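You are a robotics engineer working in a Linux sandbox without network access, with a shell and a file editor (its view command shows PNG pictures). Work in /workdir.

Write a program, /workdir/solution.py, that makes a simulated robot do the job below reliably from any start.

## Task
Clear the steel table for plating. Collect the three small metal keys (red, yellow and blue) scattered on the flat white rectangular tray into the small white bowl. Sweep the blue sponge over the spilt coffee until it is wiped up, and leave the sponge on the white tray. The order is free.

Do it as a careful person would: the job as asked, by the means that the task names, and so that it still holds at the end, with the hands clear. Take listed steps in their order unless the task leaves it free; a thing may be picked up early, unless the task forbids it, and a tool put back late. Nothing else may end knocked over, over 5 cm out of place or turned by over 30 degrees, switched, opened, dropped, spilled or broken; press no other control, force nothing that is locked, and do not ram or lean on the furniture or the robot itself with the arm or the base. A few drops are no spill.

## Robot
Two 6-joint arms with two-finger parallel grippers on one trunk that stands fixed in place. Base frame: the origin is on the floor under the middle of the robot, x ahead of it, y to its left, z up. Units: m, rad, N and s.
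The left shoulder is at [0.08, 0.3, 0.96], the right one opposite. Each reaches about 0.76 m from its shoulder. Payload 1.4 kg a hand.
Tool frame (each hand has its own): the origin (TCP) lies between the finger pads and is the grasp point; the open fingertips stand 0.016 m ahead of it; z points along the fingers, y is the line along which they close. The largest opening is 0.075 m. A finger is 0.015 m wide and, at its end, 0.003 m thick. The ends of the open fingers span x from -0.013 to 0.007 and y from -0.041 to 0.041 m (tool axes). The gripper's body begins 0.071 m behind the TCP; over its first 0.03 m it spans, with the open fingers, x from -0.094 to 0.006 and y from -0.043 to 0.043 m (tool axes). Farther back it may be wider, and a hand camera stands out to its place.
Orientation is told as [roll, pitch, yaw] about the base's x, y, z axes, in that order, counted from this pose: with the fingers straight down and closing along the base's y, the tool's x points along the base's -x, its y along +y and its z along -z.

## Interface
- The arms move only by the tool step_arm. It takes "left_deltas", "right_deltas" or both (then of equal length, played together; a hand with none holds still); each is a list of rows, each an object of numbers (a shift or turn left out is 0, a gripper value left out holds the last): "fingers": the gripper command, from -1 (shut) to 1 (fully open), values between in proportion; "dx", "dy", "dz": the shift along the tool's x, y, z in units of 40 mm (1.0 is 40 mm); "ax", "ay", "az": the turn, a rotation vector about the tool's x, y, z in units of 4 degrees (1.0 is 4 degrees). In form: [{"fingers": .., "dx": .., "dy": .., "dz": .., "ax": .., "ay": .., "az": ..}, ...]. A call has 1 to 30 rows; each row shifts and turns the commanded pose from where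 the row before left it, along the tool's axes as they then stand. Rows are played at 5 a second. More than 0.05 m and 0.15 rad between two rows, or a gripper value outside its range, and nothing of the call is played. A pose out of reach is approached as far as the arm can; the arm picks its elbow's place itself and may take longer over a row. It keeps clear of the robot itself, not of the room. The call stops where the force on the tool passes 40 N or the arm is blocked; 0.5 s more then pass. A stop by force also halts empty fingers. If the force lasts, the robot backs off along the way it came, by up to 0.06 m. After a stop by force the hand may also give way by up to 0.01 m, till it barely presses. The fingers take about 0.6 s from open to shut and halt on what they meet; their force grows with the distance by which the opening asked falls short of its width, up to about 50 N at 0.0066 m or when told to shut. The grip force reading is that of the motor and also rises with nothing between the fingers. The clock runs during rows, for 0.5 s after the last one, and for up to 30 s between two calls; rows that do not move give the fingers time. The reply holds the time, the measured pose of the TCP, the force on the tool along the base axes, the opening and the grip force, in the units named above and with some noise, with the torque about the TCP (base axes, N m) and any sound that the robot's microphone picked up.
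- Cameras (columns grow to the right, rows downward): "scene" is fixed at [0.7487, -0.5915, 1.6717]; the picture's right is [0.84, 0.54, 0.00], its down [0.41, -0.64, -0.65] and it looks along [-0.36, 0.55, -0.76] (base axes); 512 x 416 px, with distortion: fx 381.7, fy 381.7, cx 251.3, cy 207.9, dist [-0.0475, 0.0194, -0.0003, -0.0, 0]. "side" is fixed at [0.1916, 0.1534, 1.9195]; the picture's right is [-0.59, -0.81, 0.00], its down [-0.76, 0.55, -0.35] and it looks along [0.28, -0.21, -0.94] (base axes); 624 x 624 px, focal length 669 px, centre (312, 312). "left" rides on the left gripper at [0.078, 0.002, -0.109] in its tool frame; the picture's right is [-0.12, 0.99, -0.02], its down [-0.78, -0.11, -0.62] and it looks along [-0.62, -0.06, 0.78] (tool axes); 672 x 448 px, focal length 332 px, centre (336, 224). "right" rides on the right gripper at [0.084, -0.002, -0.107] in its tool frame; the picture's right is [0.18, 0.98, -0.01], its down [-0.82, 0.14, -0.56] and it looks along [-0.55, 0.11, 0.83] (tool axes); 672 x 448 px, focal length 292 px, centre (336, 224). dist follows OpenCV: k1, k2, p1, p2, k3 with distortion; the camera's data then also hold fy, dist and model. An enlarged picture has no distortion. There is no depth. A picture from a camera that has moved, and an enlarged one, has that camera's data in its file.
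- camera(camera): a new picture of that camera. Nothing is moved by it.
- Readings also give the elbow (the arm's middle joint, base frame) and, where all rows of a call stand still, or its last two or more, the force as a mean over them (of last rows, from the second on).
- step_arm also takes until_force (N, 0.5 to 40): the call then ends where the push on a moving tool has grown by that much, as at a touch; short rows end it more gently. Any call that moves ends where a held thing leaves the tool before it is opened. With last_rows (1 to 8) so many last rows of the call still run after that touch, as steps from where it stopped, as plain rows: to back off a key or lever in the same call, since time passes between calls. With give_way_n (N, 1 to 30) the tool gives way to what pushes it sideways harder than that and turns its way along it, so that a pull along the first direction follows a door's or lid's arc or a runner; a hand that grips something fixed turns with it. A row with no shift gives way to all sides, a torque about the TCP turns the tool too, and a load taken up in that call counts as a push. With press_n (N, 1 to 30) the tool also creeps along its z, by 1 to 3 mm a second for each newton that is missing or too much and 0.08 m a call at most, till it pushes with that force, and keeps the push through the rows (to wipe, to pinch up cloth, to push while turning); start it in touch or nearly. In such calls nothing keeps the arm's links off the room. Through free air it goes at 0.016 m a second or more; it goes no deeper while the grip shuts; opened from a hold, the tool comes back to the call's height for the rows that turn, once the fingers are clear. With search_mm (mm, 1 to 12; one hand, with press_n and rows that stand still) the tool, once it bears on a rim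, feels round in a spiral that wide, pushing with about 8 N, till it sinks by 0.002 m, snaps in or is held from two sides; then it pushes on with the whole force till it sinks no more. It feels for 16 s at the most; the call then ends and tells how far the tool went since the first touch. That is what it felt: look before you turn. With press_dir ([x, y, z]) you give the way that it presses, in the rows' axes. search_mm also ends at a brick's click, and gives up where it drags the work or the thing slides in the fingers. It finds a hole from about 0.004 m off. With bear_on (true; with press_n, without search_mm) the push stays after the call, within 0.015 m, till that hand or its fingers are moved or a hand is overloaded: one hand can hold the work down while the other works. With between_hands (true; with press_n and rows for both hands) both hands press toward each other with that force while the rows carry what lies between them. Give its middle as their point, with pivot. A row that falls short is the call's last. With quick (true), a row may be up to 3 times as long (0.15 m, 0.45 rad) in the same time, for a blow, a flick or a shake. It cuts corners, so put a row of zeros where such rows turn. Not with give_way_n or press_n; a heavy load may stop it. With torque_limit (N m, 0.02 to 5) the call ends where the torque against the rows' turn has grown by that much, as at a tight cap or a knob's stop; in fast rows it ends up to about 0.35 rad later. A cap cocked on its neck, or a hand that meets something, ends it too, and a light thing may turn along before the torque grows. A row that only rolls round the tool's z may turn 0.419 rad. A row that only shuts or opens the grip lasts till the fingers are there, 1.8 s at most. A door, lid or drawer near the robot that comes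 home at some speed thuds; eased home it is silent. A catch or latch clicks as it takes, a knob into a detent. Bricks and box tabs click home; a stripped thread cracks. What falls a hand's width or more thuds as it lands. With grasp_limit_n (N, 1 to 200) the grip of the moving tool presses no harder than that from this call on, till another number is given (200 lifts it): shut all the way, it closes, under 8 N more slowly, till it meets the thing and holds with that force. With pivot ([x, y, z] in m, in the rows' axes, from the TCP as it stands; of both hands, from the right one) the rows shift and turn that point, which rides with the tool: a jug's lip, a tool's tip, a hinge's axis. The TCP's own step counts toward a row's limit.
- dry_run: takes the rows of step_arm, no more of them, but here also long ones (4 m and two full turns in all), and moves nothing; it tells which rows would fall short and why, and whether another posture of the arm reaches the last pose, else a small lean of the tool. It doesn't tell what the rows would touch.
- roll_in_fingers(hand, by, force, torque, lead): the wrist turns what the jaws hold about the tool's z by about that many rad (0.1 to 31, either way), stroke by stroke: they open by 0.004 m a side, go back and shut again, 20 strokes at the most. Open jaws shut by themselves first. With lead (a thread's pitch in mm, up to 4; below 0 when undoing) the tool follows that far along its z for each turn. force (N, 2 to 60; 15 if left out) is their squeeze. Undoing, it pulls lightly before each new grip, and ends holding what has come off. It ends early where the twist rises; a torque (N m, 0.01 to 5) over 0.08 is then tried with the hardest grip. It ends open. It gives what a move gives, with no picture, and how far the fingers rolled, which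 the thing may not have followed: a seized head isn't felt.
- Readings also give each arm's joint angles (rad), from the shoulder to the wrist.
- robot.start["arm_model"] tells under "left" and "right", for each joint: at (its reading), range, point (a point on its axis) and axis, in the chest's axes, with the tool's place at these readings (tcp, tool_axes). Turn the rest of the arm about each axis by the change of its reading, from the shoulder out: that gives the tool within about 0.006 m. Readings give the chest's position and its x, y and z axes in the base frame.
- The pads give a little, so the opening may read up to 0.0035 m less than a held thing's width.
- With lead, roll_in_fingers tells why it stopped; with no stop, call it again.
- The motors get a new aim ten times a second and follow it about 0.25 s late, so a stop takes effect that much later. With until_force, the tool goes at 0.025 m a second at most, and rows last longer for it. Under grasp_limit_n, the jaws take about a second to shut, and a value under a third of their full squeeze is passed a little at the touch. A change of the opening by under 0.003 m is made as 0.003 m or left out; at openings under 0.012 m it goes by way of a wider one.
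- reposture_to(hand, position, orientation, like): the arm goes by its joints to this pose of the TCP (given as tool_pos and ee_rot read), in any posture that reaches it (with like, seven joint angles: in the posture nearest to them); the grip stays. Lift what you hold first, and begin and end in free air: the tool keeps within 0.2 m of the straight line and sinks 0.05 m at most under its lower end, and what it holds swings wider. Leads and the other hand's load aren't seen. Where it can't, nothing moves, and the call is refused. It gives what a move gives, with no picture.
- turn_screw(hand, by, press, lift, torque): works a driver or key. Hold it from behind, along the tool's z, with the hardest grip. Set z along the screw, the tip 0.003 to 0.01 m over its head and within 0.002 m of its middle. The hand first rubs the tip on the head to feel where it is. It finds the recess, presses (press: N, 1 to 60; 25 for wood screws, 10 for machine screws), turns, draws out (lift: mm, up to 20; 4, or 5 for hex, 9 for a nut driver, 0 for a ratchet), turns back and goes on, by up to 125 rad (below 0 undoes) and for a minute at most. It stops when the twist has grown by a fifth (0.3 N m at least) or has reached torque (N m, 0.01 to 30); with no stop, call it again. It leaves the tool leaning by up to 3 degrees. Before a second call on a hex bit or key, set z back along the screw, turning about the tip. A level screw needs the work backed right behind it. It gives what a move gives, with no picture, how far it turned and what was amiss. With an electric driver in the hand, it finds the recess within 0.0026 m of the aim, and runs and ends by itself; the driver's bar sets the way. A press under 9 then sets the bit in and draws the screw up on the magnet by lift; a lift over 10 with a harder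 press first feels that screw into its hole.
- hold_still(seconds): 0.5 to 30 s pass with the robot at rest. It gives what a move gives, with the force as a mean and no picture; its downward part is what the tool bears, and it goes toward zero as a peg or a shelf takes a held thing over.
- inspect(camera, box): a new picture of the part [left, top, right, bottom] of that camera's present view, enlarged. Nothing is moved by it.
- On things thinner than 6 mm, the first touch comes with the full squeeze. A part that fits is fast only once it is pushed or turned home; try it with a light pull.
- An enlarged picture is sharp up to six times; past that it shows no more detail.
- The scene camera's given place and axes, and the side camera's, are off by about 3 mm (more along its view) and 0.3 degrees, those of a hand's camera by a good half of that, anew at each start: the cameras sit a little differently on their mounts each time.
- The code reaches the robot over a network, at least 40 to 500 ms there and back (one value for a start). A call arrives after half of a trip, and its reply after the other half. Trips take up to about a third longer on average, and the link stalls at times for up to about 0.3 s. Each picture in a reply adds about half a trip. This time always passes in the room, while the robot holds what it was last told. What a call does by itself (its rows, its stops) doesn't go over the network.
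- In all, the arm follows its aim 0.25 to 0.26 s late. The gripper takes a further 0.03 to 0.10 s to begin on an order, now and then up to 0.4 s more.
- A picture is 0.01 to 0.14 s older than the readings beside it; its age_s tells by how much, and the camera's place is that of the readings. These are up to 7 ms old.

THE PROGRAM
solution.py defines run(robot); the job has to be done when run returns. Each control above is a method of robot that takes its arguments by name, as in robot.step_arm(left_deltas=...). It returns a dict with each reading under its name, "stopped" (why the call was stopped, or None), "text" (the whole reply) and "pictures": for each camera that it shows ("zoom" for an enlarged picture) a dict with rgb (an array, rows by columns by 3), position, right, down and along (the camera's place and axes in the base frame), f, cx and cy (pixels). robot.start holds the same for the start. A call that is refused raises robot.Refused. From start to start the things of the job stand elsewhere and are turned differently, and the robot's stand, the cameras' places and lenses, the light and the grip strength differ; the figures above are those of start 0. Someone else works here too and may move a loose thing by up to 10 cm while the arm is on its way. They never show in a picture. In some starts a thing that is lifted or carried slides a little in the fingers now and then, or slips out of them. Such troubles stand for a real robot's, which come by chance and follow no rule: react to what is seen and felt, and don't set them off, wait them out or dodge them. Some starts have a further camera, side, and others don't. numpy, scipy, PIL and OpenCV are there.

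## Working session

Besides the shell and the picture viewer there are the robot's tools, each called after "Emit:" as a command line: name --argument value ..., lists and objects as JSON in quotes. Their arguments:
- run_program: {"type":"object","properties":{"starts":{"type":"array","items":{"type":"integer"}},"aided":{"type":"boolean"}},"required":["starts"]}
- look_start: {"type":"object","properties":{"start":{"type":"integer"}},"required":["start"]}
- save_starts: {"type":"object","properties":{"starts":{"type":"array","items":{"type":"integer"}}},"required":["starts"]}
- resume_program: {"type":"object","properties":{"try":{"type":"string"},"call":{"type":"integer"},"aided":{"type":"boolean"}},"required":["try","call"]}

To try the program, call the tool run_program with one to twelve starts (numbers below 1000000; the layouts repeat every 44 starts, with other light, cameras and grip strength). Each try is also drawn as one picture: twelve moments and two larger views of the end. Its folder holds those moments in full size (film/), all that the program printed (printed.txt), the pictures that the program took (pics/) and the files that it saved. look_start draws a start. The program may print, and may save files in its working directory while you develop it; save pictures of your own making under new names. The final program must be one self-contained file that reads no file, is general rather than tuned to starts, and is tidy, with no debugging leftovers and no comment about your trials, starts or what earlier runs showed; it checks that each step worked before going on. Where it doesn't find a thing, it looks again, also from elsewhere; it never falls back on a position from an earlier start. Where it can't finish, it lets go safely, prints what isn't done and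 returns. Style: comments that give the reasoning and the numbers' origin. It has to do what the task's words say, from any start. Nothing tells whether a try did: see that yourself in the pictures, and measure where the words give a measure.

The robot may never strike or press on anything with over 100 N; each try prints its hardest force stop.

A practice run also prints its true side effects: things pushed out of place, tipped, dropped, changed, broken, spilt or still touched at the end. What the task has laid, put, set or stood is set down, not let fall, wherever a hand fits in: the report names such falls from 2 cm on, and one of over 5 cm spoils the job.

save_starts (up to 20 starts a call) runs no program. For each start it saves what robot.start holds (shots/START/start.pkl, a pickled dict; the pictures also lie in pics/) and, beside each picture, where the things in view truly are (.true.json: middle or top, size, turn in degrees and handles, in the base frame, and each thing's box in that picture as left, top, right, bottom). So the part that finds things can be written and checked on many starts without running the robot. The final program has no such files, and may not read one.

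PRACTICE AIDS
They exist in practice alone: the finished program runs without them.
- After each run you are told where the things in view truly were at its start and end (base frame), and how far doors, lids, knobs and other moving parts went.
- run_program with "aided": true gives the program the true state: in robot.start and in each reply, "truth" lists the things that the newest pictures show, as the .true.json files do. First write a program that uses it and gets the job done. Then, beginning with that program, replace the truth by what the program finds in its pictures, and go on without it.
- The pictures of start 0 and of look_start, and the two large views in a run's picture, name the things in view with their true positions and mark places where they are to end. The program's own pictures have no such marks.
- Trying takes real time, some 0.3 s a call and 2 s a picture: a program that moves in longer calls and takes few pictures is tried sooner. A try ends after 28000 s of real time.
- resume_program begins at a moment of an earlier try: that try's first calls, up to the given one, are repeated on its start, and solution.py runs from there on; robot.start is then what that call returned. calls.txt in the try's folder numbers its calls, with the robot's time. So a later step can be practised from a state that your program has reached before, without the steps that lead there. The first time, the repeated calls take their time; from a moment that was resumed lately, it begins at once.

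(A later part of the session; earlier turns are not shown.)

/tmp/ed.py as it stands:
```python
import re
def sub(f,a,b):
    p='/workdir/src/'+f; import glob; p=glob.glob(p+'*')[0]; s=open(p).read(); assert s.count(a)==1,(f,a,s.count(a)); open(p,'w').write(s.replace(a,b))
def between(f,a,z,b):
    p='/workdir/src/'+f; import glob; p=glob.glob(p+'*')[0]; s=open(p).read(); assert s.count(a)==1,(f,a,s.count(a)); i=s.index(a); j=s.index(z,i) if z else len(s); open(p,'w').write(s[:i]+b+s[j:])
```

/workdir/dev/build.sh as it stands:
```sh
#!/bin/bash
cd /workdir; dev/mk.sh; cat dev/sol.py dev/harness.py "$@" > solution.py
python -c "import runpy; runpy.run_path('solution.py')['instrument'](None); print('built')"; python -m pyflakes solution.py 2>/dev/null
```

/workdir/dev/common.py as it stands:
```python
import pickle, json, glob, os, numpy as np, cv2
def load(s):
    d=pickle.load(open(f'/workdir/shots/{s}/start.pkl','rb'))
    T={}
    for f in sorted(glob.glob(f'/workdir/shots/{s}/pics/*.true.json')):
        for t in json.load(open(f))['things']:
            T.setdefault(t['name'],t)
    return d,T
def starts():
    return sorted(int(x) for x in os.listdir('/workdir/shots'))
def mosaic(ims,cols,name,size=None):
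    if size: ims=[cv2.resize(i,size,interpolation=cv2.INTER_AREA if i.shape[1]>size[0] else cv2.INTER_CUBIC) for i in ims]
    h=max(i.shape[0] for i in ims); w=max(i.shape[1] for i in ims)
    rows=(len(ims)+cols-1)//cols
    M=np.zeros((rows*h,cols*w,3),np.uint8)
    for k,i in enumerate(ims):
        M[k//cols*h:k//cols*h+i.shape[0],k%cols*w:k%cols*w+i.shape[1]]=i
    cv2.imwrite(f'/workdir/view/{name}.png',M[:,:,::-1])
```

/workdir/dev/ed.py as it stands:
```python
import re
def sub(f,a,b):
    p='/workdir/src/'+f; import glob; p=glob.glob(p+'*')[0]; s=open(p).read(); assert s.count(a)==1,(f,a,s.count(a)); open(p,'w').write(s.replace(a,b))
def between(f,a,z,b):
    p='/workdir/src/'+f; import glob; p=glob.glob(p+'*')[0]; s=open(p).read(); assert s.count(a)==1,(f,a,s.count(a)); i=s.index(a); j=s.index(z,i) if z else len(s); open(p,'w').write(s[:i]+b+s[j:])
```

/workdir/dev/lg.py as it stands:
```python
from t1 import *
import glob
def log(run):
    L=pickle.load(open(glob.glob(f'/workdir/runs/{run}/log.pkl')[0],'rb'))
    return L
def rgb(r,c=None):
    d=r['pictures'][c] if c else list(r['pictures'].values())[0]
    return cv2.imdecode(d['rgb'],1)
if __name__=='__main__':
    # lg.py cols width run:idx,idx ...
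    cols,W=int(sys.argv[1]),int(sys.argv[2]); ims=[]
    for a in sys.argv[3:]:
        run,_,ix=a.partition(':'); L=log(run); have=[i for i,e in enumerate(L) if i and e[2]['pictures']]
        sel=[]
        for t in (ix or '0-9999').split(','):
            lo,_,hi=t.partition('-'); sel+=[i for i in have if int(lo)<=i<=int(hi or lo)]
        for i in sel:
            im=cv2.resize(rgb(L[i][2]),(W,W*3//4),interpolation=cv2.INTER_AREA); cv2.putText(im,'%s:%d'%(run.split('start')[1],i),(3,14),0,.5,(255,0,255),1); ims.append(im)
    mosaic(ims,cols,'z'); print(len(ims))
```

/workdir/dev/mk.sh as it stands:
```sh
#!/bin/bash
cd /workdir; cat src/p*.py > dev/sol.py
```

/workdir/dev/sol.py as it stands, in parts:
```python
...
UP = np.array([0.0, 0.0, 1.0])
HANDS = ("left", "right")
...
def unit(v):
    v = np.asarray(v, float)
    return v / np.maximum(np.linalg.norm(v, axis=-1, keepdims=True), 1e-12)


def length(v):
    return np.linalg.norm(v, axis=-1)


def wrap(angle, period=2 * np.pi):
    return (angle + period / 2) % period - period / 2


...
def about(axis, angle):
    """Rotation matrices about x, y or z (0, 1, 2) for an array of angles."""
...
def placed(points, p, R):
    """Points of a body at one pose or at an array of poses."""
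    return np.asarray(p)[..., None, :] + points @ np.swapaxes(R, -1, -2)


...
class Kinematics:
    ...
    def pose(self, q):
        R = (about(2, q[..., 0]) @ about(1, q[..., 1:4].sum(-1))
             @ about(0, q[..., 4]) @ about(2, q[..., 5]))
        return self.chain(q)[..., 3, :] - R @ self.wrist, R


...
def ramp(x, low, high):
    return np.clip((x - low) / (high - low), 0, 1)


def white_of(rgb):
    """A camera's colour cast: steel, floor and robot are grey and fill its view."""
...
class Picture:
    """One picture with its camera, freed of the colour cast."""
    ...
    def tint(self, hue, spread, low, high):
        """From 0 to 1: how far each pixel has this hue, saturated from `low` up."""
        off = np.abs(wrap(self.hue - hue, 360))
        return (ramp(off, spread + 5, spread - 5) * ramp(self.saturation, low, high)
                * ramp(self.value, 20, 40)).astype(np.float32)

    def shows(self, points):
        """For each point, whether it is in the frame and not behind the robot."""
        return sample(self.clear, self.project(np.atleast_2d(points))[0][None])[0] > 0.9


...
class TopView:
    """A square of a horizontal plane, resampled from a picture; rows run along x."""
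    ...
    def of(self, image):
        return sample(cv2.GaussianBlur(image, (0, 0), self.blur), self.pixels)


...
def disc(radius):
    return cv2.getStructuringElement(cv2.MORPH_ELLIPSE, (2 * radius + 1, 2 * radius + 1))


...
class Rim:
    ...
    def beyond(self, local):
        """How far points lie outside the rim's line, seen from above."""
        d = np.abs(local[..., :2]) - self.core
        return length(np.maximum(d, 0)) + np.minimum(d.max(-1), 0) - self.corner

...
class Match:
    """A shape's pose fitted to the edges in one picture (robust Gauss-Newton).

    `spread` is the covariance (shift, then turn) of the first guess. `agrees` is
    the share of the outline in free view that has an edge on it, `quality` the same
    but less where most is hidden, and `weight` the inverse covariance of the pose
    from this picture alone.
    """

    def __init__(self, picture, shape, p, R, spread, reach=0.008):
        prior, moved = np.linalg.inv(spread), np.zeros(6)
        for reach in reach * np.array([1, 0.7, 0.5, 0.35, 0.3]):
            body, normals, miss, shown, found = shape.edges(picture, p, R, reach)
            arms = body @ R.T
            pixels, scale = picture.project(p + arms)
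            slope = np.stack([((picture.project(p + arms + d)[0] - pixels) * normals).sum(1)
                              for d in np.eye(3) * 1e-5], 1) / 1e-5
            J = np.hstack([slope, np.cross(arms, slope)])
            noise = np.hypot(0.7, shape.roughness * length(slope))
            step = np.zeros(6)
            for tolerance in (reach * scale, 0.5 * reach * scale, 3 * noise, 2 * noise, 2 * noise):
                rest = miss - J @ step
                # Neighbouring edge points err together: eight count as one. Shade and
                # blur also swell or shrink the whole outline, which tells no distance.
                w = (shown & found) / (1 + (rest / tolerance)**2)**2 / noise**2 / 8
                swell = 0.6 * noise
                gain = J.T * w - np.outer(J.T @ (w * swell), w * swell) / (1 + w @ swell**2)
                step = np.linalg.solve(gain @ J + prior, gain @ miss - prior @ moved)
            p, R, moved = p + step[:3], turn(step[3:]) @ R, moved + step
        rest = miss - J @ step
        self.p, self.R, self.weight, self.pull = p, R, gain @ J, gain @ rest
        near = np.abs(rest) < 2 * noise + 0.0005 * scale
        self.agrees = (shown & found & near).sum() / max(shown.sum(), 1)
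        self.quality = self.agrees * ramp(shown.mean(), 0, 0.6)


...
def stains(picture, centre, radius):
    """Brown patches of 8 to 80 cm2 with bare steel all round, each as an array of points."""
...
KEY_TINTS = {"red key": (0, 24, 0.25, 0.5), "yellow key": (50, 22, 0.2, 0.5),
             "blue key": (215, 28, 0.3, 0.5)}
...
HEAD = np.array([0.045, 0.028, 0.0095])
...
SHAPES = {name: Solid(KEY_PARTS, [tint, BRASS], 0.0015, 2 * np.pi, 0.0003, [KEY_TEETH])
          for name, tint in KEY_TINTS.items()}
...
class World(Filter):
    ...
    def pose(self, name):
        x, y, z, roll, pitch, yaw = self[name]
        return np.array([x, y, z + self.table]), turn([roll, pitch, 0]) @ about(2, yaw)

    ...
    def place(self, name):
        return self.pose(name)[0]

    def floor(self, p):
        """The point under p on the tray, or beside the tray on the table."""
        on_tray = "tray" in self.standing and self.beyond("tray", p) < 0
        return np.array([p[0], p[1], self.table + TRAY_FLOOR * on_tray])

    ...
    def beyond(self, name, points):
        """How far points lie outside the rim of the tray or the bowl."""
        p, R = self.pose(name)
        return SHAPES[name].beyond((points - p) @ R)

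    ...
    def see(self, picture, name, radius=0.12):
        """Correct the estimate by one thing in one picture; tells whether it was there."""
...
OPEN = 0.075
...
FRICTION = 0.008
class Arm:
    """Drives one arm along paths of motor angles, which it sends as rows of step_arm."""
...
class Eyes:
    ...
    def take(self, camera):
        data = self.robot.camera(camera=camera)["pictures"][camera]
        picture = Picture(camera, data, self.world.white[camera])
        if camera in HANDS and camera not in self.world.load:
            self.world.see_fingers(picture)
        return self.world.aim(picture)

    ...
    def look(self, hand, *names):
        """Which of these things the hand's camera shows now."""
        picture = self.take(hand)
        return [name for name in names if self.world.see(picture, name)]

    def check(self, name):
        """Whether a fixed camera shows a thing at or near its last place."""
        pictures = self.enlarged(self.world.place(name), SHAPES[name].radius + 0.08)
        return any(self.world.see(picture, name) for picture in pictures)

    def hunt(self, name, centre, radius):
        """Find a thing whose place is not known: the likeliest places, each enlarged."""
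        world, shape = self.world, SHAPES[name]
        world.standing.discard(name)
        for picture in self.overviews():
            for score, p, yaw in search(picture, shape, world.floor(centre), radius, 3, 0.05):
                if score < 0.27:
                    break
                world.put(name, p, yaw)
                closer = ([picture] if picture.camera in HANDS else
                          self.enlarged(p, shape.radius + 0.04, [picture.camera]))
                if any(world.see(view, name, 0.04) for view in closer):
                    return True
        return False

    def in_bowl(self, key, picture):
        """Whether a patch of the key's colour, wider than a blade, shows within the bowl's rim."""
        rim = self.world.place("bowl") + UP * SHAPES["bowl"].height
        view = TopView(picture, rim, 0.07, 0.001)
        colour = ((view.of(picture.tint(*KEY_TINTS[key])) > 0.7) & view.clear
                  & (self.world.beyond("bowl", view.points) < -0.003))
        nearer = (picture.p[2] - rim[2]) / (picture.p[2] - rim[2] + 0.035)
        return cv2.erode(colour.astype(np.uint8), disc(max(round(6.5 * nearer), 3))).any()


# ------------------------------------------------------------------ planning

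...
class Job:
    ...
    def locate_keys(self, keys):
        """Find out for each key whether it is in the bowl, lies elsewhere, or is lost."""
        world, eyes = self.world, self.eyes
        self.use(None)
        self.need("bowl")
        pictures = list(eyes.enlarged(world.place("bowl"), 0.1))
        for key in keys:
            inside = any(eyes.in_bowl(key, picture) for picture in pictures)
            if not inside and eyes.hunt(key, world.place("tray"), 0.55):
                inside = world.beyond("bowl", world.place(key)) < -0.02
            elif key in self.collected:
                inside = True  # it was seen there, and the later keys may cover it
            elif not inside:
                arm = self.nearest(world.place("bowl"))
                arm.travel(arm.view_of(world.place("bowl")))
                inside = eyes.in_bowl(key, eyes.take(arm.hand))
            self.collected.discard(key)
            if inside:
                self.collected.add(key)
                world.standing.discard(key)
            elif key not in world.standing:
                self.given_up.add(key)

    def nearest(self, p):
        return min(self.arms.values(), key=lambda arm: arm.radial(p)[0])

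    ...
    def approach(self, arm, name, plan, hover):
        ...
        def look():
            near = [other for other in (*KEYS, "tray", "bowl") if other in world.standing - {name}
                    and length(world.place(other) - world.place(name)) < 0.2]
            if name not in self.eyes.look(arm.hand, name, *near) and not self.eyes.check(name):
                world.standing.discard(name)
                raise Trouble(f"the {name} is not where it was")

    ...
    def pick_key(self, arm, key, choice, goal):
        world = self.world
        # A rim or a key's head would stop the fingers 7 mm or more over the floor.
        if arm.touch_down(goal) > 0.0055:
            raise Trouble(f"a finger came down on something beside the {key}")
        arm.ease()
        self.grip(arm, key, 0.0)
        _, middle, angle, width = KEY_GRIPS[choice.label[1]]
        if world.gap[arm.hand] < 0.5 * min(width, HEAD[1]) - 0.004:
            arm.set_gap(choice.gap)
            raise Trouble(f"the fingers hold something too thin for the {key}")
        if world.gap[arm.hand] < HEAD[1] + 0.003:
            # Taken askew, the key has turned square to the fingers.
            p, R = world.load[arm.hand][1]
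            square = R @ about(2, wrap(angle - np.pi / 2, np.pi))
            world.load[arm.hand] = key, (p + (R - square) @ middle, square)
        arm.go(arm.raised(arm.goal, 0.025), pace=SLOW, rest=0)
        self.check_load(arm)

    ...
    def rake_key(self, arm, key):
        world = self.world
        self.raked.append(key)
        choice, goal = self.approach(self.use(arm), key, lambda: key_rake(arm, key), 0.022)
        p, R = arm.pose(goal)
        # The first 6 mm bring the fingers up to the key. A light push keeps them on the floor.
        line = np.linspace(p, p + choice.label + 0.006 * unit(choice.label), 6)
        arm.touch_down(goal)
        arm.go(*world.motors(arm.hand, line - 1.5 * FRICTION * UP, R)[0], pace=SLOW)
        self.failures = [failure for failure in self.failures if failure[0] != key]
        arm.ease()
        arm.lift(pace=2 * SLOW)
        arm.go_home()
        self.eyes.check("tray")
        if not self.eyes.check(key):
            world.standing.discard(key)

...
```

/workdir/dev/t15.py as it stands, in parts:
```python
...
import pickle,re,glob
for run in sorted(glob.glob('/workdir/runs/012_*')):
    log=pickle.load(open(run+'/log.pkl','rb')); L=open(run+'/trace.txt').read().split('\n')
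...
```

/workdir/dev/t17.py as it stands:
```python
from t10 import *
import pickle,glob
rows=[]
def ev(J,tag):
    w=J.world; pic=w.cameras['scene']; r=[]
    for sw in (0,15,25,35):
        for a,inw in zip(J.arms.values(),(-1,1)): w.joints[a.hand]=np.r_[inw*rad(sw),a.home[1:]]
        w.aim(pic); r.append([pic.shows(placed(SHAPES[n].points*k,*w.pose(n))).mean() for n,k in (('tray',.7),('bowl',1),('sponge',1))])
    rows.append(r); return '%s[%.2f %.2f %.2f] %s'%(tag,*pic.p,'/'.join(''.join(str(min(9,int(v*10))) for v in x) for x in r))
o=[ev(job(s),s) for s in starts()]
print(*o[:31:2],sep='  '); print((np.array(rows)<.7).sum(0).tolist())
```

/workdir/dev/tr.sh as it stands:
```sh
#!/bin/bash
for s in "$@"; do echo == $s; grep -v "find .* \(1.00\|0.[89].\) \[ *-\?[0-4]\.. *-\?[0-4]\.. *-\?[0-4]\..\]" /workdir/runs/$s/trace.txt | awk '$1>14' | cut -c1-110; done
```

View /workdir/view/z.png

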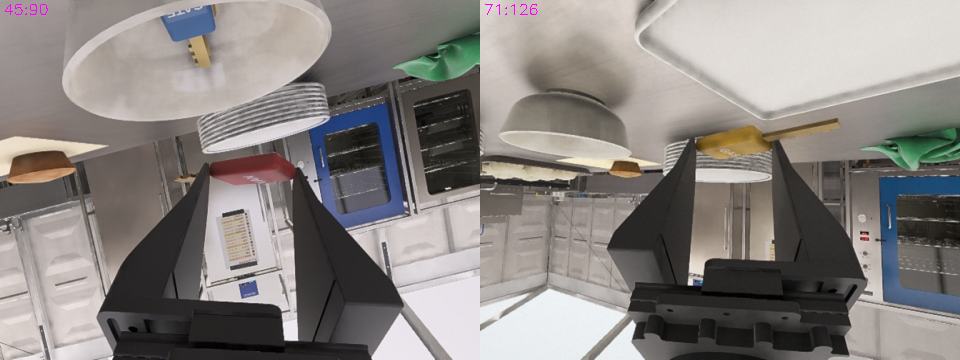

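```bash
cd /workdir/dev; cat > /tmp/x.py <<'E'
from ed import *
sub('p7','''        # The first 6 mm bring the fingers up to the key. A light push keeps them on the floor.
        line = np.linspace(p, p + choice.label + 0.006 * unit(choice.label), 6)''','''        # The fingers have 6 mm to go to the key. A light push keeps them on the floor.
        line = np.linspace(p, p + choice.label + (0.006 + FRICTION) * unit(choice.label), 6)''')
sub('p2','''        self.quality = self.agrees * ramp(shown.mean(), 0, 0.6)''','''        size = np.sqrt(cv2.contourArea(cv2.convexHull(pixels.astype(np.float32))))
        self.quality = self.agrees * ramp(shown.mean(), 0, 0.6) * ramp(size, 8, 20)''')
sub('p2','''`quality` the same
    but less where most is hidden, and `weight` the inverse covariance of the pose
    from this picture alone.''','''`quality` the same
    but less where most is hidden or the thing is only a speck of pixels, and `weight`
    the inverse covariance of the pose from this picture alone.''')
between('p5','    def in_bowl',None,'''    def in_bowl(self, key, picture):
        """Whether a patch of the key's colour shows within the bowl's rim."""
        rim = self.world.place("bowl") + UP * SHAPES["bowl"].height
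        view = TopView(picture, rim, 0.07, 0.001)
        colour = ((view.of(picture.tint(*KEY_TINTS[key])) > 0.7) & view.clear
                  & (self.world.beyond("bowl", view.points) < -0.003))
        # Brass is yellow too, so a yellow patch has to be wider than a blade's 11 mm.
        radius = 6.5 if key == "yellow key" else 3
        radius *= (picture.p[2] - rim[2]) / (picture.p[2] - rim[2] + 0.035)
        return cv2.erode(colour.astype(np.uint8), disc(max(round(radius), 2))).any()
''')
between('p7','            inside = any(eyes.in_bowl(key, picture) for picture in pictures)','                arm = self.nearest(world.place("bowl"))','''            seen, before = any(eyes.in_bowl(key, view) for view in pictures), key in self.collected
            if not (seen and before) and eyes.hunt(key, world.place("tray"), 0.55):
                inside = world.beyond("bowl", world.place(key)) < -0.02
            elif seen or before:
                inside = True  # it is nowhere else, and the later keys may cover it
            else:
''')
between('p7','        if world.gap[arm.hand] < HEAD[1] + 0.003:','            world.load[arm.hand] = key','''        if world.gap[arm.hand] < HEAD[0] + 0.003:
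            # Unless it is held corner to corner, the key has turned square to the fingers.
            p, R = world.load[arm.hand][1]
            across = world.gap[arm.hand] < HEAD[:2].mean()
            square = R @ about(2, wrap(angle - across * np.pi / 2, np.pi))
''')
between('p7','            if name not in self.eyes.look(arm.hand, name, *near)','                world.standing.discard(name)','''            picture = self.eyes.take(arm.hand)
            seen = [world.see(picture, thing) for thing in (name, *near)][0]
            hidden = picture.shows(placed(SHAPES[name].points, *world.pose(name))).mean() < 0.5
            if not (seen or self.eyes.check(name) or hidden):
''')
E
PYTHONPATH=. python /tmp/x.py; cat > exp_noside.py <<'E'

_run=run
def run(robot):
    robot.start['pictures'].pop('side',None)
    _run(robot)
E
cd ..; dev/build.sh dev/trace.py dev/exp_noside.py; cd dev; cat >> t17.py <<'E'
print([x for x,r in zip(o,rows) if np.min(r[0])<.8])
E
python t17.py | tail -1
```

```text
built
['1[0.07 -0.61 1.63] 599/990/990/996', '21[-0.04 -0.81 1.81] 694/490/590/790', '26[0.13 0.42 1.74] 996/999/999/999']
```

Emit:
run_program --starts '[89,109,114,46,57,66]' --aided true

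```text
start 89: the program ran to its end; ended at 239 s after 125 calls; force stops 0; side effects: none; picture: runs/014_start89/film.png
truly, at the start (base frame, m): van key middle [0.647, -0.034, 0.898], turned -142.0 degrees; soup bowl middle [0.739, -0.336, 0.917], turned -106.0 degrees; gas key middle [0.58, -0.096, 0.898], turned -38.0 degrees; gate key middle [0.622, -0.119, 0.898], turned -6.0 degrees; blue sponge middle [0.545, 0.217, 0.907]; flat white tray middle [0.645, -0.05, 0.895], turned -5.0 degrees; spoon middle [0.416, -0.301, 0.72], turned -93.0 degrees; spoon middle [0.464, -0.303, 0.72], turned -95.0 degrees; plating table left drawer middle [0.494, -0.311, 0.751], slid to 0.0744 (shut 0.0, open 0.4); spoon middle [0.515, -0.305, 0.72], turned -94.0 degrees; spoon middle [0.567, -0.308, 0.72], turned -94.0 degrees; dinner plate middle [0.524, -0.569, 0.898], turned -81.0 degrees; dinner plate middle [0.524, -0.569, 0.904], turned -81.0 degrees; dinner plate middle [0.524, -0.569, 0.911], turned -81.0 degrees; dinner plate middle [0.524, -0.569, 0.917], turned -81.0 degrees; dinner plate middle [0.524, -0.569, 0.924], turned -81.0 degrees
truly, at the end (base frame, m): van key middle [0.738, -0.336, 0.925], turned -180.0 degrees; soup bowl middle [0.739, -0.336, 0.917], turned -105.0 degrees; gas key middle [0.742, -0.348, 0.914], turned -99.0 degrees; gate key middle [0.746, -0.337, 0.905], turned -92.0 degrees; blue sponge middle [0.634, 0.003, 0.911]; flat white tray middle [0.652, -0.052, 0.895], turned -4.0 degrees; spoon middle [0.416, -0.301, 0.72], turned -93.0 degrees; plating table left drawer middle [0.494, -0.311, 0.751], slid to 0.0744 (shut 0.0, open 0.4); spoon middle [0.464, -0.303, 0.72], turned -95.0 degrees; dinner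 plate middle [0.524, -0.569, 0.93], turned -81.0 degrees; dinner plate middle [0.524, -0.569, 0.924], turned -81.0 degrees; dinner plate middle [0.524, -0.569, 0.917], turned -81.0 degrees; dinner plate middle [0.524, -0.569, 0.911], turned -81.0 degrees; dinner plate middle [0.524, -0.569, 0.904], turned -81.0 degrees; dinner plate middle [0.524, -0.569, 0.898], turned -81.0 degrees
truly, parts that move: plating table left drawer slides from 0 (shut) to 400 (open) mm: 74.4 at the start, 74.4 to 74.4 on the way, 74.4 at the end
Done.

start 109: the program ran to its end; ended at 229 s after 137 calls; force stops 0; side effects: none; picture: runs/014_start109/film.png
truly, at the start (base frame, m): van key middle [0.636, -0.057, 0.879], turned 5.0 degrees; soup bowl middle [0.716, -0.258, 0.899], turned -31.0 degrees; gas key middle [0.592, -0.054, 0.879], turned 10.0 degrees; gate key middle [0.624, 0.048, 0.879], turned 10.0 degrees; blue sponge middle [0.464, 0.295, 0.888]; flat white tray middle [0.634, 0.011, 0.877], turned 10.0 degrees; plating table left drawer middle [0.569, -0.227, 0.732], slid to 0.0 (shut 0.0, open 0.4); dinner plate middle [0.634, -0.498, 0.886], turned -131.0 degrees; dinner plate middle [0.634, -0.498, 0.892], turned -131.0 degrees; dinner plate middle [0.634, -0.498, 0.879], turned -131.0 degrees; dinner plate middle [0.634, -0.498, 0.899], turned -131.0 degrees; dinner plate middle [0.634, -0.498, 0.905], turned -131.0 degrees; dinner plate middle [0.634, -0.498, 0.912], turned -131.0 degrees
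truly, at the end (base frame, m): van key middle [0.72, -0.261, 0.896], turned -98.0 degrees; soup bowl middle [0.716, -0.258, 0.899], turned -31.0 degrees; gas key middle [0.716, -0.251, 0.888], turned 35.0 degrees; gate key middle [0.725, -0.26, 0.908], turned 13.0 degrees; blue sponge middle [0.636, 0.05, 0.892]; flat white tray middle [0.641, 0.011, 0.877], turned 10.0 degrees; plating table left drawer middle [0.569, -0.227, 0.732], slid to 0.0 (shut 0.0, open 0.4); dinner plate middle [0.634, -0.498, 0.912], turned -131.0 degrees; dinner plate middle [0.634, -0.498, 0.905], turned -131.0 degrees; dinner plate middle [0.634, -0.498, 0.899], turned -131.0 degrees; dinner plate middle [0.634, -0.498, 0.892], turned -131.0 degrees; dinner plate middle [0.634, -0.498, 0.886], turned -131.0 degrees; dinner plate middle [0.634, -0.498, 0.879], turned -131.0 degrees
truly, parts that move: plating table left drawer slides from 0 (shut) to 400 (open) mm: 0 at the start, 0 to 0 on the way, 0 at the end
Done.

start 114: the program ran to its end; ended at 418 s after 178 calls; force stops 0; side effects: none; picture: runs/014_start114/film.png
truly, at the start (base frame, m): van key middle [0.636, 0.063, 0.894], turned -120.0 degrees; soup bowl middle [0.725, -0.27, 0.914], turned -107.0 degrees; gas key middle [0.586, -0.01, 0.894], turned 141.0 degrees; gate key middle [0.597, -0.064, 0.894], turned 130.0 degrees; blue sponge middle [0.481, 0.28, 0.903]; flat white tray middle [0.631, 0.008, 0.891], turned -13.0 degrees; dinner plate middle [0.445, -0.513, 0.927], turned -117.0 degrees; dinner plate middle [0.445, -0.513, 0.92], turned -117.0 degrees; dinner plate middle [0.445, -0.513, 0.914], turned -117.0 degrees; dinner plate middle [0.445, -0.513, 0.907], turned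 -117.0 degrees; dinner plate middle [0.445, -0.513, 0.901], turned -117.0 degrees; dinner plate middle [0.445, -0.513, 0.894], turned -117.0 degrees; fork middle [0.325, -0.735, 0.714], turned -97.0 degrees; plating table left drawer middle [0.49, -0.253, 0.747], slid to 0.0 (shut 0.0, open 0.4); plating table right drawer middle [0.404, -0.748, 0.747], slid to 0.0437 (shut 0.0, open 0.4)
truly, at the end (base frame, m): van key middle [0.728, -0.271, 0.92], turned -86.0 degrees; soup bowl middle [0.725, -0.27, 0.914], turned -107.0 degrees; gas key middle [0.716, -0.27, 0.911], turned 96.0 degrees; gate key middle [0.718, -0.27, 0.902], turned 95.0 degrees; blue sponge middle [0.626, 0.045, 0.907]; flat white tray middle [0.633, 0.008, 0.891], turned -13.0 degrees; dinner plate middle [0.445, -0.513, 0.927], turned -117.0 degrees; dinner plate middle [0.445, -0.513, 0.92], turned -117.0 degrees; dinner plate middle [0.445, -0.513, 0.914], turned -117.0 degrees; dinner plate middle [0.445, -0.513, 0.907], turned -117.0 degrees; dinner plate middle [0.445, -0.513, 0.901], turned -117.0 degrees; dinner plate middle [0.445, -0.513, 0.894], turned -117.0 degrees; plating table left drawer middle [0.49, -0.253, 0.747], slid to 0.0 (shut 0.0, open 0.4); fork middle [0.325, -0.735, 0.714], turned -97.0 degrees; plating table right drawer middle [0.404, -0.748, 0.747], slid to 0.0437 (shut 0.0, open 0.4); fork middle [0.36, -0.741, 0.714], turned -96.0 degrees
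truly, parts that move: plating table left drawer slides from 0 (shut) to 400 (open) mm: 0 at the start, 0 to 0 on the way, 0 at the end; plating table right drawer slides from 0 (shut) to 400 (open) mm: 43.7 at the start, 43.7 to 43.7 on the way, 43.7 at the end
Done.

start 46: the program ran to its end; ended at 234 s after 127 calls; force stops 0; side effects: none; picture: runs/014_start46/film.png
truly, at the start (base frame, m): van key middle [0.518, -0.131, 0.884], turned -154.0 degrees; soup bowl middle [0.573, -0.316, 0.904], turned 175.0 degrees; gas key middle [0.58, -0.039, 0.884], turned -169.0 degrees; gate key middle [0.583, -0.155, 0.884], turned -1.0 degrees; blue sponge middle [0.554, 0.284, 0.894]; flat white tray middle [0.581, -0.079, 0.882], turned 6.0 degrees; plating table left drawer middle [0.66, -0.238, 0.738], slid to 0.0 (shut 0.0, open 0.4); dinner plate middle [0.645, -0.532, 0.885], turned -28.0 degrees; dinner plate middle [0.645, -0.532, 0.891], turned -28.0 degrees; dinner plate middle [0.645, -0.532, 0.898], turned -28.0 degrees; dinner plate middle [0.645, -0.532, 0.904], turned -28.0 degrees; dinner plate middle [0.645, -0.532, 0.911], turned -28.0 degrees; dinner plate middle [0.645, -0.532, 0.917], turned -28.0 degrees; onion middle [0.407, 0.556, 0.54], turned -129.0 degrees
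truly, at the end (base frame, m): van key middle [0.59, -0.315, 0.899], turned -140.0 degrees; soup bowl middle [0.574, -0.316, 0.904], turned 175.0 degrees; gas key middle [0.575, -0.311, 0.911], turned 148.0 degrees; gate key middle [0.569, -0.317, 0.892], turned -90.0 degrees; blue sponge middle [0.582, -0.055, 0.898]; flat white tray middle [0.587, -0.083, 0.882], turned 7.0 degrees; dinner plate middle [0.645, -0.532, 0.917], turned -28.0 degrees; dinner plate middle [0.645, -0.532, 0.911], turned -28.0 degrees; dinner plate middle [0.645, -0.532, 0.904], turned -28.0 degrees; dinner plate middle [0.645, -0.532, 0.898], turned -28.0 degrees; dinner plate middle [0.645, -0.532, 0.891], turned -28.0 degrees; dinner plate middle [0.645, -0.532, 0.885], turned -28.0 degrees
truly, parts that move: plating table left drawer slides from 0 (shut) to 400 (open) mm: 0 at the start, 0 to 0 on the way, 0 at the end
Done.

start 57: the program ran to its end; ended at 231 s after 128 calls; force stops 0; side effects: none; picture: runs/014_start57/film.png
truly, at the start (base frame, m): van key middle [0.489, 0.04, 0.879], turned 2.0 degrees; soup bowl middle [0.571, -0.232, 0.899], turned 93.0 degrees; gas key middle [0.464, 0.124, 0.879], turned 70.0 degrees; gate key middle [0.419, 0.055, 0.879], turned -173.0 degrees; blue sponge middle [0.512, 0.352, 0.888]; flat white tray middle [0.487, 0.094, 0.876], turned 2.0 degrees; spoon middle [0.474, -0.177, 0.702], turned -85.0 degrees; spoon middle [0.521, -0.172, 0.702], turned -88.0 degrees; plating table left drawer middle [0.552, -0.177, 0.732], slid to 0.0502 (shut 0.0, open 0.4); spoon middle [0.572, -0.168, 0.702], turned -87.0 degrees; dinner plate middle [0.669, -0.488, 0.886], turned -31.0 degrees; dinner plate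 middle [0.669, -0.488, 0.892], turned -31.0 degrees; dinner plate middle [0.669, -0.488, 0.879], turned -31.0 degrees; dinner plate middle [0.669, -0.488, 0.899], turned -31.0 degrees; dinner plate middle [0.669, -0.488, 0.905], turned -31.0 degrees; dinner plate middle [0.669, -0.488, 0.912], turned -31.0 degrees
truly, at the end (base frame, m): van key middle [0.578, -0.229, 0.887], turned -77.0 degrees; soup bowl middle [0.571, -0.232, 0.899], turned 93.0 degrees; gas key middle [0.566, -0.233, 0.896], turned 99.0 degrees; gate key middle [0.574, -0.239, 0.905], turned 97.0 degrees; blue sponge middle [0.492, 0.094, 0.892]; flat white tray middle [0.489, 0.096, 0.876], turned 2.0 degrees; spoon middle [0.474, -0.177, 0.702], turned -85.0 degrees; plating table left drawer middle [0.552, -0.177, 0.732], slid to 0.0502 (shut 0.0, open 0.4); spoon middle [0.521, -0.172, 0.702], turned -88.0 degrees; dinner plate middle [0.669, -0.488, 0.912], turned -31.0 degrees; dinner plate middle [0.669, -0.488, 0.905], turned -31.0 degrees; dinner plate middle [0.669, -0.488, 0.899], turned -31.0 degrees; dinner plate middle [0.669, -0.488, 0.892], turned -31.0 degrees; dinner plate middle [0.669, -0.488, 0.886], turned -31.0 degrees; dinner plate middle [0.669, -0.488, 0.879], turned -31.0 degrees
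truly, parts that move: plating table left drawer slides from 0 (shut) to 400 (open) mm: 50.2 at the start, 50.2 to 50.2 on the way, 50.2 at the end
Done.

start 66: the program ran to its end; ended at 299 s after 136 calls; force stops 0; side effects: none; picture: runs/014_start66/film.png
truly, at the start (base frame, m): van key middle [0.584, -0.043, 0.898], turned 9.0 degrees; soup bowl middle [0.655, -0.233, 0.917], turned 106.0 degrees; gas key middle [0.518, -0.013, 0.898], turned 40.0 degrees; gate key middle [0.523, 0.073, 0.898], turned 90.0 degrees; blue sponge middle [0.485, 0.286, 0.907]; flat white tray middle [0.559, 0.027, 0.895], turned 18.0 degrees; spoon middle [0.41, -0.238, 0.72], turned -90.0 degrees; spoon middle [0.458, -0.238, 0.72], turned -92.0 degrees; plating table left drawer middle [0.488, -0.244, 0.751], slid to 0.0451 (shut 0.0, open 0.4); dinner plate middle [0.524, -0.586, 0.898], turned -89.0 degrees; dinner plate middle [0.524, -0.586, 0.904], turned -89.0 degrees; dinner plate middle [0.524, -0.586, 0.911], turned -89.0 degrees; dinner plate middle [0.524, -0.586, 0.917], turned -89.0 degrees; dinner plate middle [0.524, -0.586, 0.924], turned -89.0 degrees; dinner plate middle [0.524, -0.586, 0.93], turned -89.0 degrees; onion middle [0.368, 0.572, 0.554], turned -135.0 degrees
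truly, at the end (base frame, m): van key middle [0.662, -0.231, 0.923], turned -82.0 degrees; soup bowl middle [0.655, -0.233, 0.917], turned 106.0 degrees; gas key middle [0.654, -0.231, 0.914], turned 96.0 degrees; gate key middle [0.648, -0.232, 0.905], turned 97.0 degrees; blue sponge middle [0.564, 0.026, 0.911]; flat white tray middle [0.565, 0.029, 0.895], turned 19.0 degrees; spoon middle [0.41, -0.238, 0.72], turned -90.0 degrees; plating table left drawer middle [0.488, -0.244, 0.751], slid to 0.0451 (shut 0.0, open 0.4); spoon middle [0.458, -0.238, 0.72], turned -92.0 degrees; dinner plate middle [0.524, -0.586, 0.93], turned -89.0 degrees; dinner plate middle [0.524, -0.586, 0.924], turned -89.0 degrees; dinner plate middle [0.524, -0.586, 0.917], turned -89.0 degrees; dinner plate middle [0.524, -0.586, 0.911], turned -89.0 degrees; dinner plate middle [0.524, -0.586, 0.904], turned -89.0 degrees; dinner plate middle [0.524, -0.586, 0.898], turned -89.0 degrees
truly, parts that move: plating table left drawer slides from 0 (shut) to 400 (open) mm: 45.1 at the start, 45.1 to 45.1 on the way, 45.1 at the end
Done.
```

```bash
cd /workdir; ls runs/014_start66 runs/014_start66/film; ls runs/014_start66/pics | grep png | tail -12 | tr '\n' ' '; ls runs/014_start66/pics | head -8 | tr '\n' ' '; cat runs/014_start66/pics/$(ls runs/014_start66/pics | grep 'zoom.json' | tail -1) | tr -d ' \n' | cut -c1-400; echo; tail -16 runs/014_start66/calls.txt | cut -c1-100; cat dev/t8.py; dev/tr.sh 014_start114 | grep "approach\|MOVED\|set_on\|rake\|hunt\|coffee" | cut -c1-80
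```

```text
runs/014_start66:
calls.txt
film
film.png
log.pkl
pics
printed.txt
solution.py
trace.txt

runs/014_start66/film:
00_0s.png
01_11s.png
02_35s.png
03_55s.png
04_78s.png
05_102s.png
06_123s.png
07_157s.png
08_189s.png
09_228s.png
10_271s.png
11_299s.png
147_left.png 149_zoom.png 150_zoom.png 151_scene.png 152_left.png 153_right.png 156_scene.png 157_left.png 161_scene.png 162_right.png 164_zoom.png 165_zoom.png 000_left.json 000_left.png 000_right.json 000_right.png 000_scene.json 000_scene.png 000_side.json 000_side.png {"position":[0.5297,-0.7222,1.5813],"right":[1.0,-0.0065,0.0],"down":[-0.0041,-0.6253,-0.7804],"along":[0.0051,0.7804,-0.6253],"f":892.4,"cx":226.9,"cy":145.0,"age_s":0.04}

121 252.3 s step_arm
122 252.6 s inspect
123 253.1 s inspect
124 253.6 s camera
125 257.9 s camera
126 263.3 s camera
127 270.4 s step_arm
128 270.8 s camera
129 275.0 s camera
130 283.3 s step_arm
131 286.3 s step_arm
132 286.6 s camera
133 291.0 s camera
134 297.8 s step_arm
135 298.1 s inspect
136 298.7 s inspect
from lg import *
ims=[]
for a in sys.argv[1:]:
    run,_,ix=a.partition(':'); L=log(run)
    for i in ix.split(','):
        im=rgb(L[int(i)][2]).astype(np.float32); im=cv2.GaussianBlur(im,(0,0),4)
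        b=(im[...,0]-im[...,2])/(im[...,0]+im[...,2]+30); b-=np.median(b)
        o=cv2.applyColorMap(np.clip(128+b/0.05*128,0,255).astype(np.uint8),cv2.COLORMAP_JET)[...,::-1]
        o=cv2.resize(o,(400,320)); cv2.putText(o,a.split('start')[1].split(':')[0]+':'+i,(3,14),0,.5,(0,0,0),1); ims.append(o)
mosaic(ims,4,'z')
20 approach right blue key cost 0.6 ('blue key', 0) 0.042
39 approach right yellow key cost 0.9 ('yellow key', 1) 0.042
58 approach left red key cost 0.6 ('red key', 0) 0.042
61 set_on_tray cpu 19
75 approach right red key cost 1.2 ('red key', 4) 0.046
95 coffee [602.0 251.5 883.8] 69.08
102 approach left sponge cost 0.7 None 0.075
129 set_on_tray cpu 23
144 coffee_left 0.0
165 hunt yellow key False
176 hunt blue key False
```

```bash
cd /workdir/dev; cat > verify.py <<'E'
# per try: coffee before | after (fixed camera) | after (hand) | the same, brown enhanced | bowl | tray
from t1 import *
import json,glob
S=150
def pic(f):
    d=json.load(open(f[:-4]+'.json')); d['rgb']=cv2.imread(f)[...,::-1].copy(); p=Picture(f.split('_')[-1][:-4],d,white_of(d['rgb'])); p.raw=d['rgb']; return p
def top(p,c): v=TopView(p,c,.085,.001); return cv2.resize(v.of(p.raw),(S,S)),v.clear.mean()
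def sq(im):
    h,w=im.shape[:2]; m=min(h,w); return cv2.resize(im[(h-m)//2:(h+m)//2,(w-m)//2:(w+m)//2],(S,S),interpolation=cv2.INTER_AREA)
rows=[]
for run in sys.argv[1:]:
    D='/workdir/runs/'+run+'/pics/'; F=sorted(glob.glob(D+'*.png'),key=lambda f:int(f.split('/')[-1].split('_')[0]))
    best=None
    for f in F[:14]:
        p=pic(f)
        if p.camera in HANDS: continue
        for s in stains(p,np.array([.6,.28,.88]),.22):
            if best is None or len(s)>1.15*len(best[0]): best=s,p
    c=best[0].mean(0); ims=[top(best[1],c)[0]]
    # the last hand picture that looks at the coffee's place from near
    for k in range(len(F)-1,0,-1):
        if 'left' in F[k]:
            p=pic(F[k])
            if length((p.p-c)[:2])<.25 and top(p,c)[1]>.9: break
    z=pic(F[k-1]); h=top(p,c)[0]; ims+=[top(z,c)[0],h]
    im=cv2.GaussianBlur(h.astype(np.float32),(0,0),2.5); b=(im[...,0]-im[...,2])/(im[...,0]+im[...,2]+30); b-=np.median(b)
    ims.append(cv2.applyColorMap(np.clip(128+b/0.05*128,0,255).astype(np.uint8),cv2.COLORMAP_JET)[...,::-1])
    Z=[f for f in F[k:] if 'zoom' in f]
    ims+=[sq(pic(Z[0]).raw),sq(pic(Z[-1]).raw)] if Z else [0*h,0*h]
    r=np.ascontiguousarray(np.hstack(ims)); cv2.putText(r,run.split('start')[1],(3,16),0,.6,(255,0,255),2); rows.append(r)
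if len(rows)>6:
    rows+=[0*rows[0]]*(len(rows)%2); n=len(rows)//2; im=np.hstack([np.vstack(rows[:n]),np.vstack(rows[n:])])
else: im=np.vstack(rows)
cv2.imwrite('/workdir/view/z.png',im[...,::-1])
E
python verify.py $(ls ../runs | grep 014_) $(ls ../runs | grep 013_ | grep -v 45)
```

```text
(no output)
```

View /workdir/view/z.png

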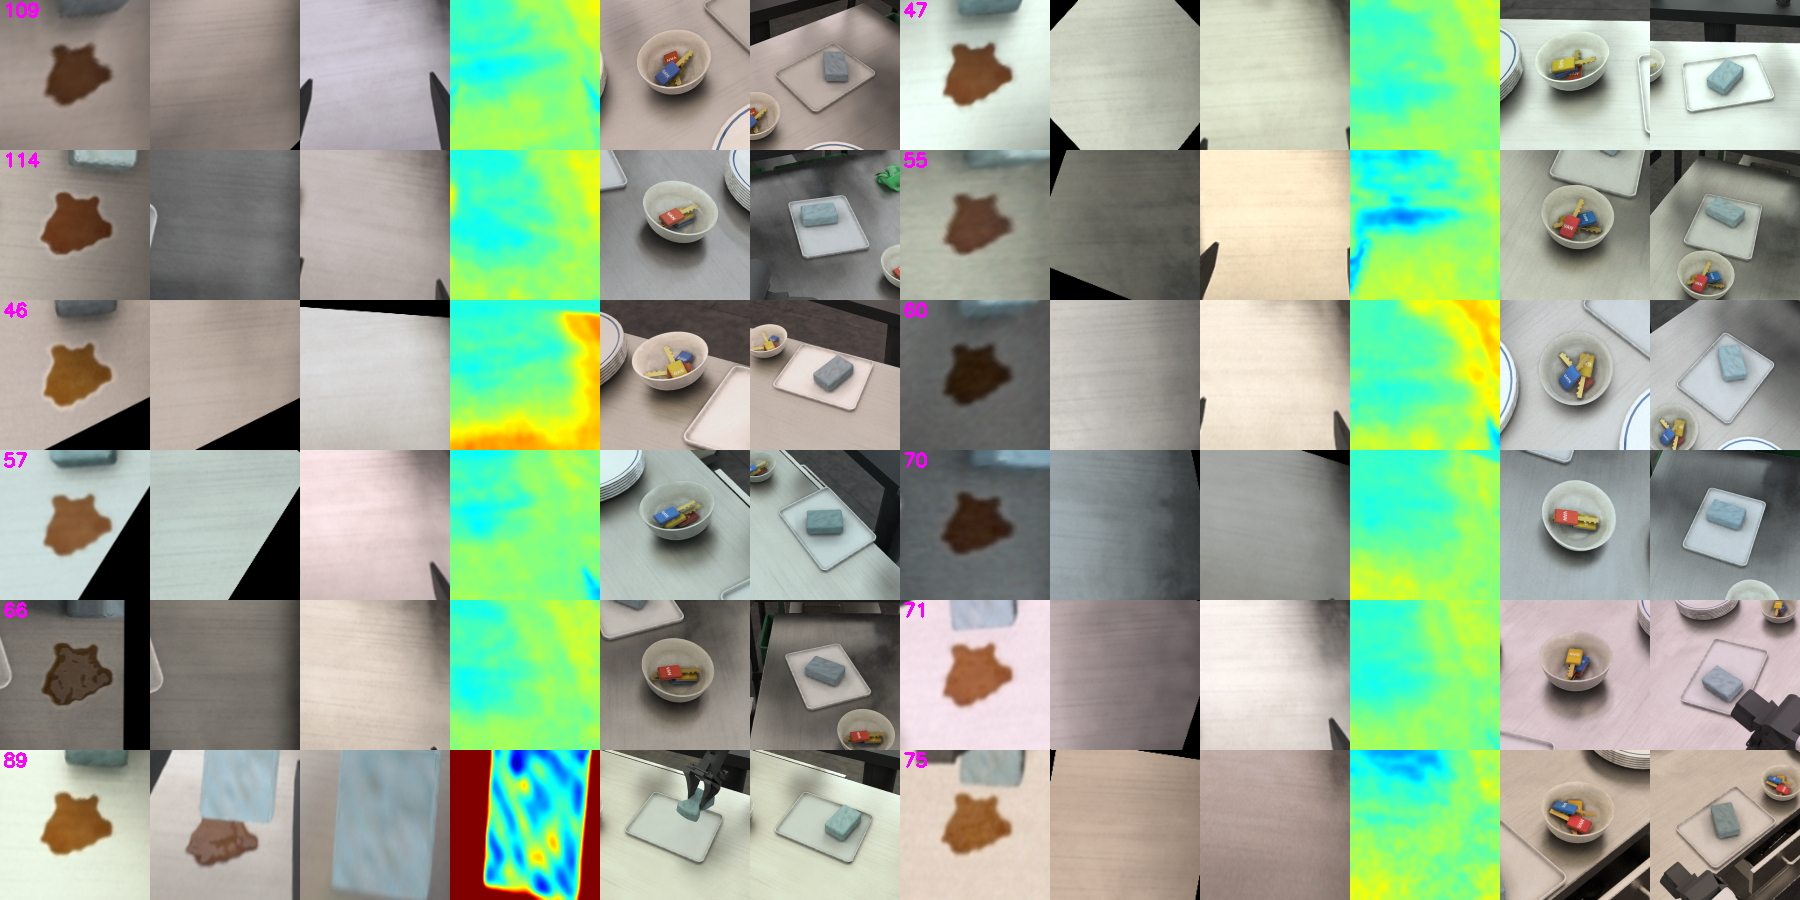

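```bash
cd /workdir/dev; ./tr.sh 014_start89 | grep -v "in_bowl" | tail -22 | cut -c1-90; i=$(grep coffee_left ../runs/014_start89/trace.txt | cut -d' ' -f1); python lg.py 2 420 014_start89:$((i-2)) 014_start89:$i
```

```text
57   set_gap r r 0.626 tilt 44 lag [ 1.4 -0.5  0.1] low 4.2 gap 43.9 F 53
63   settled r r 0.662 tilt 56 lag [-1.2 -1.3 -5.8] low 18.7 gap 43.9 F 53
64   set_gap r r 0.662 tilt 56 lag [0.5 0.4 3.1] low 21.3 gap 55.9 F 0
64    put red key [ 737.7 -319.2  926.4] 
74 coffee [661.0 189.1 887.6] 71.68
80   settled l r 0.491 tilt 45 lag [0.7 1.0 4.5] low 47.9 gap 74.9 F 0
80 approach left sponge cost 1.3 None 0.075
82   settled l r 0.491 tilt 45 lag [-0.0  0.2 -0.0] low 9.4 gap 74.9 F 0
83   set_gap l r 0.493 tilt 46 lag [2.2 0.8 1.2] low 0.4 gap 39.3 F 11
83 scrub cpu 23
104 set_on_tray cpu 24
106    find left tray -- 
111   touch 2.4 l r 0.646 tilt 48 lag [ 5.6 -4.7 17.8] low 3.3 gap 39.3 F 11
112   set_gap l r 0.645 tilt 47 lag [-1.2 -0.1 -3.6] low 0.1 gap 74.9 F 0
112    put sponge [634.3   4.2 890.6] 
114    put sponge [638.8   3.3 893.4] 
116    find scene sponge 1.00 [-7.6 -0.9 -0.2]
120 coffee_left 0.0
120 review cpu 25
120 locate_keys cpu 25
125 clear_hands cpu 26
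125 PRINT Done.
2
```

View /workdir/view/z.png

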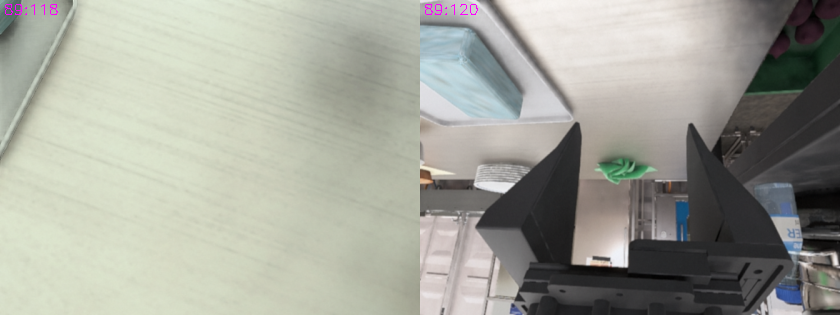

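```bash
cd /workdir/dev; sed -i 's/\[:2\])<.25 and/[:2])<.33 and/' verify.py; cat > exp_slip.py <<'E'

_play=Arm.play; _travel=Arm.travel; ST={'arm':False,'done':set()}
def travel(self,goal,*a):
    ld=self.world.load.get(self.hand); far=length(self.pose(goal)[0]-self.pose()[0])
    rng=ST.setdefault('rng',np.random.default_rng(int(abs(self.world.place('tray')[1])*1e5))) if ld else None
    ST['arm']=bool(ld) and ld[0] not in ST['done'] and far>(.15 if ld[0]=='sponge' else .07)
    try: _travel(self,goal,*a)
    finally: ST['arm']=False
def play(self,path,gaps):
    if ST['arm']:
        w=self.world; n=w.load[self.hand][0]; ST['done'].add(n); ST['arm']=False; rng=ST['rng']
        P=np.array([self.pose(q)[0] for q in path]); want=rng.uniform(-.03,.03)
        k=int(np.abs(w.beyond('tray',P)-want).argmin()) if n=='sponge' or rng.random()<.6 else int(np.abs(w.beyond('bowl',P)-.012-want/2).argmin())
        path=list(path[:k+1])+[path[k]]*3+list(path[k:])+[path[-1]]*3; g=gaps[0]; gaps=[g]*(k+1)+[min(w.gap[self.hand]+.035,OPEN)]*3+[g]*(len(path)-k-4)
    _play(self,path,gaps)
Arm.travel=travel; Arm.play=play
E
cd ..; dev/build.sh dev/trace.py dev/exp_slip.py
```

```text
built
```

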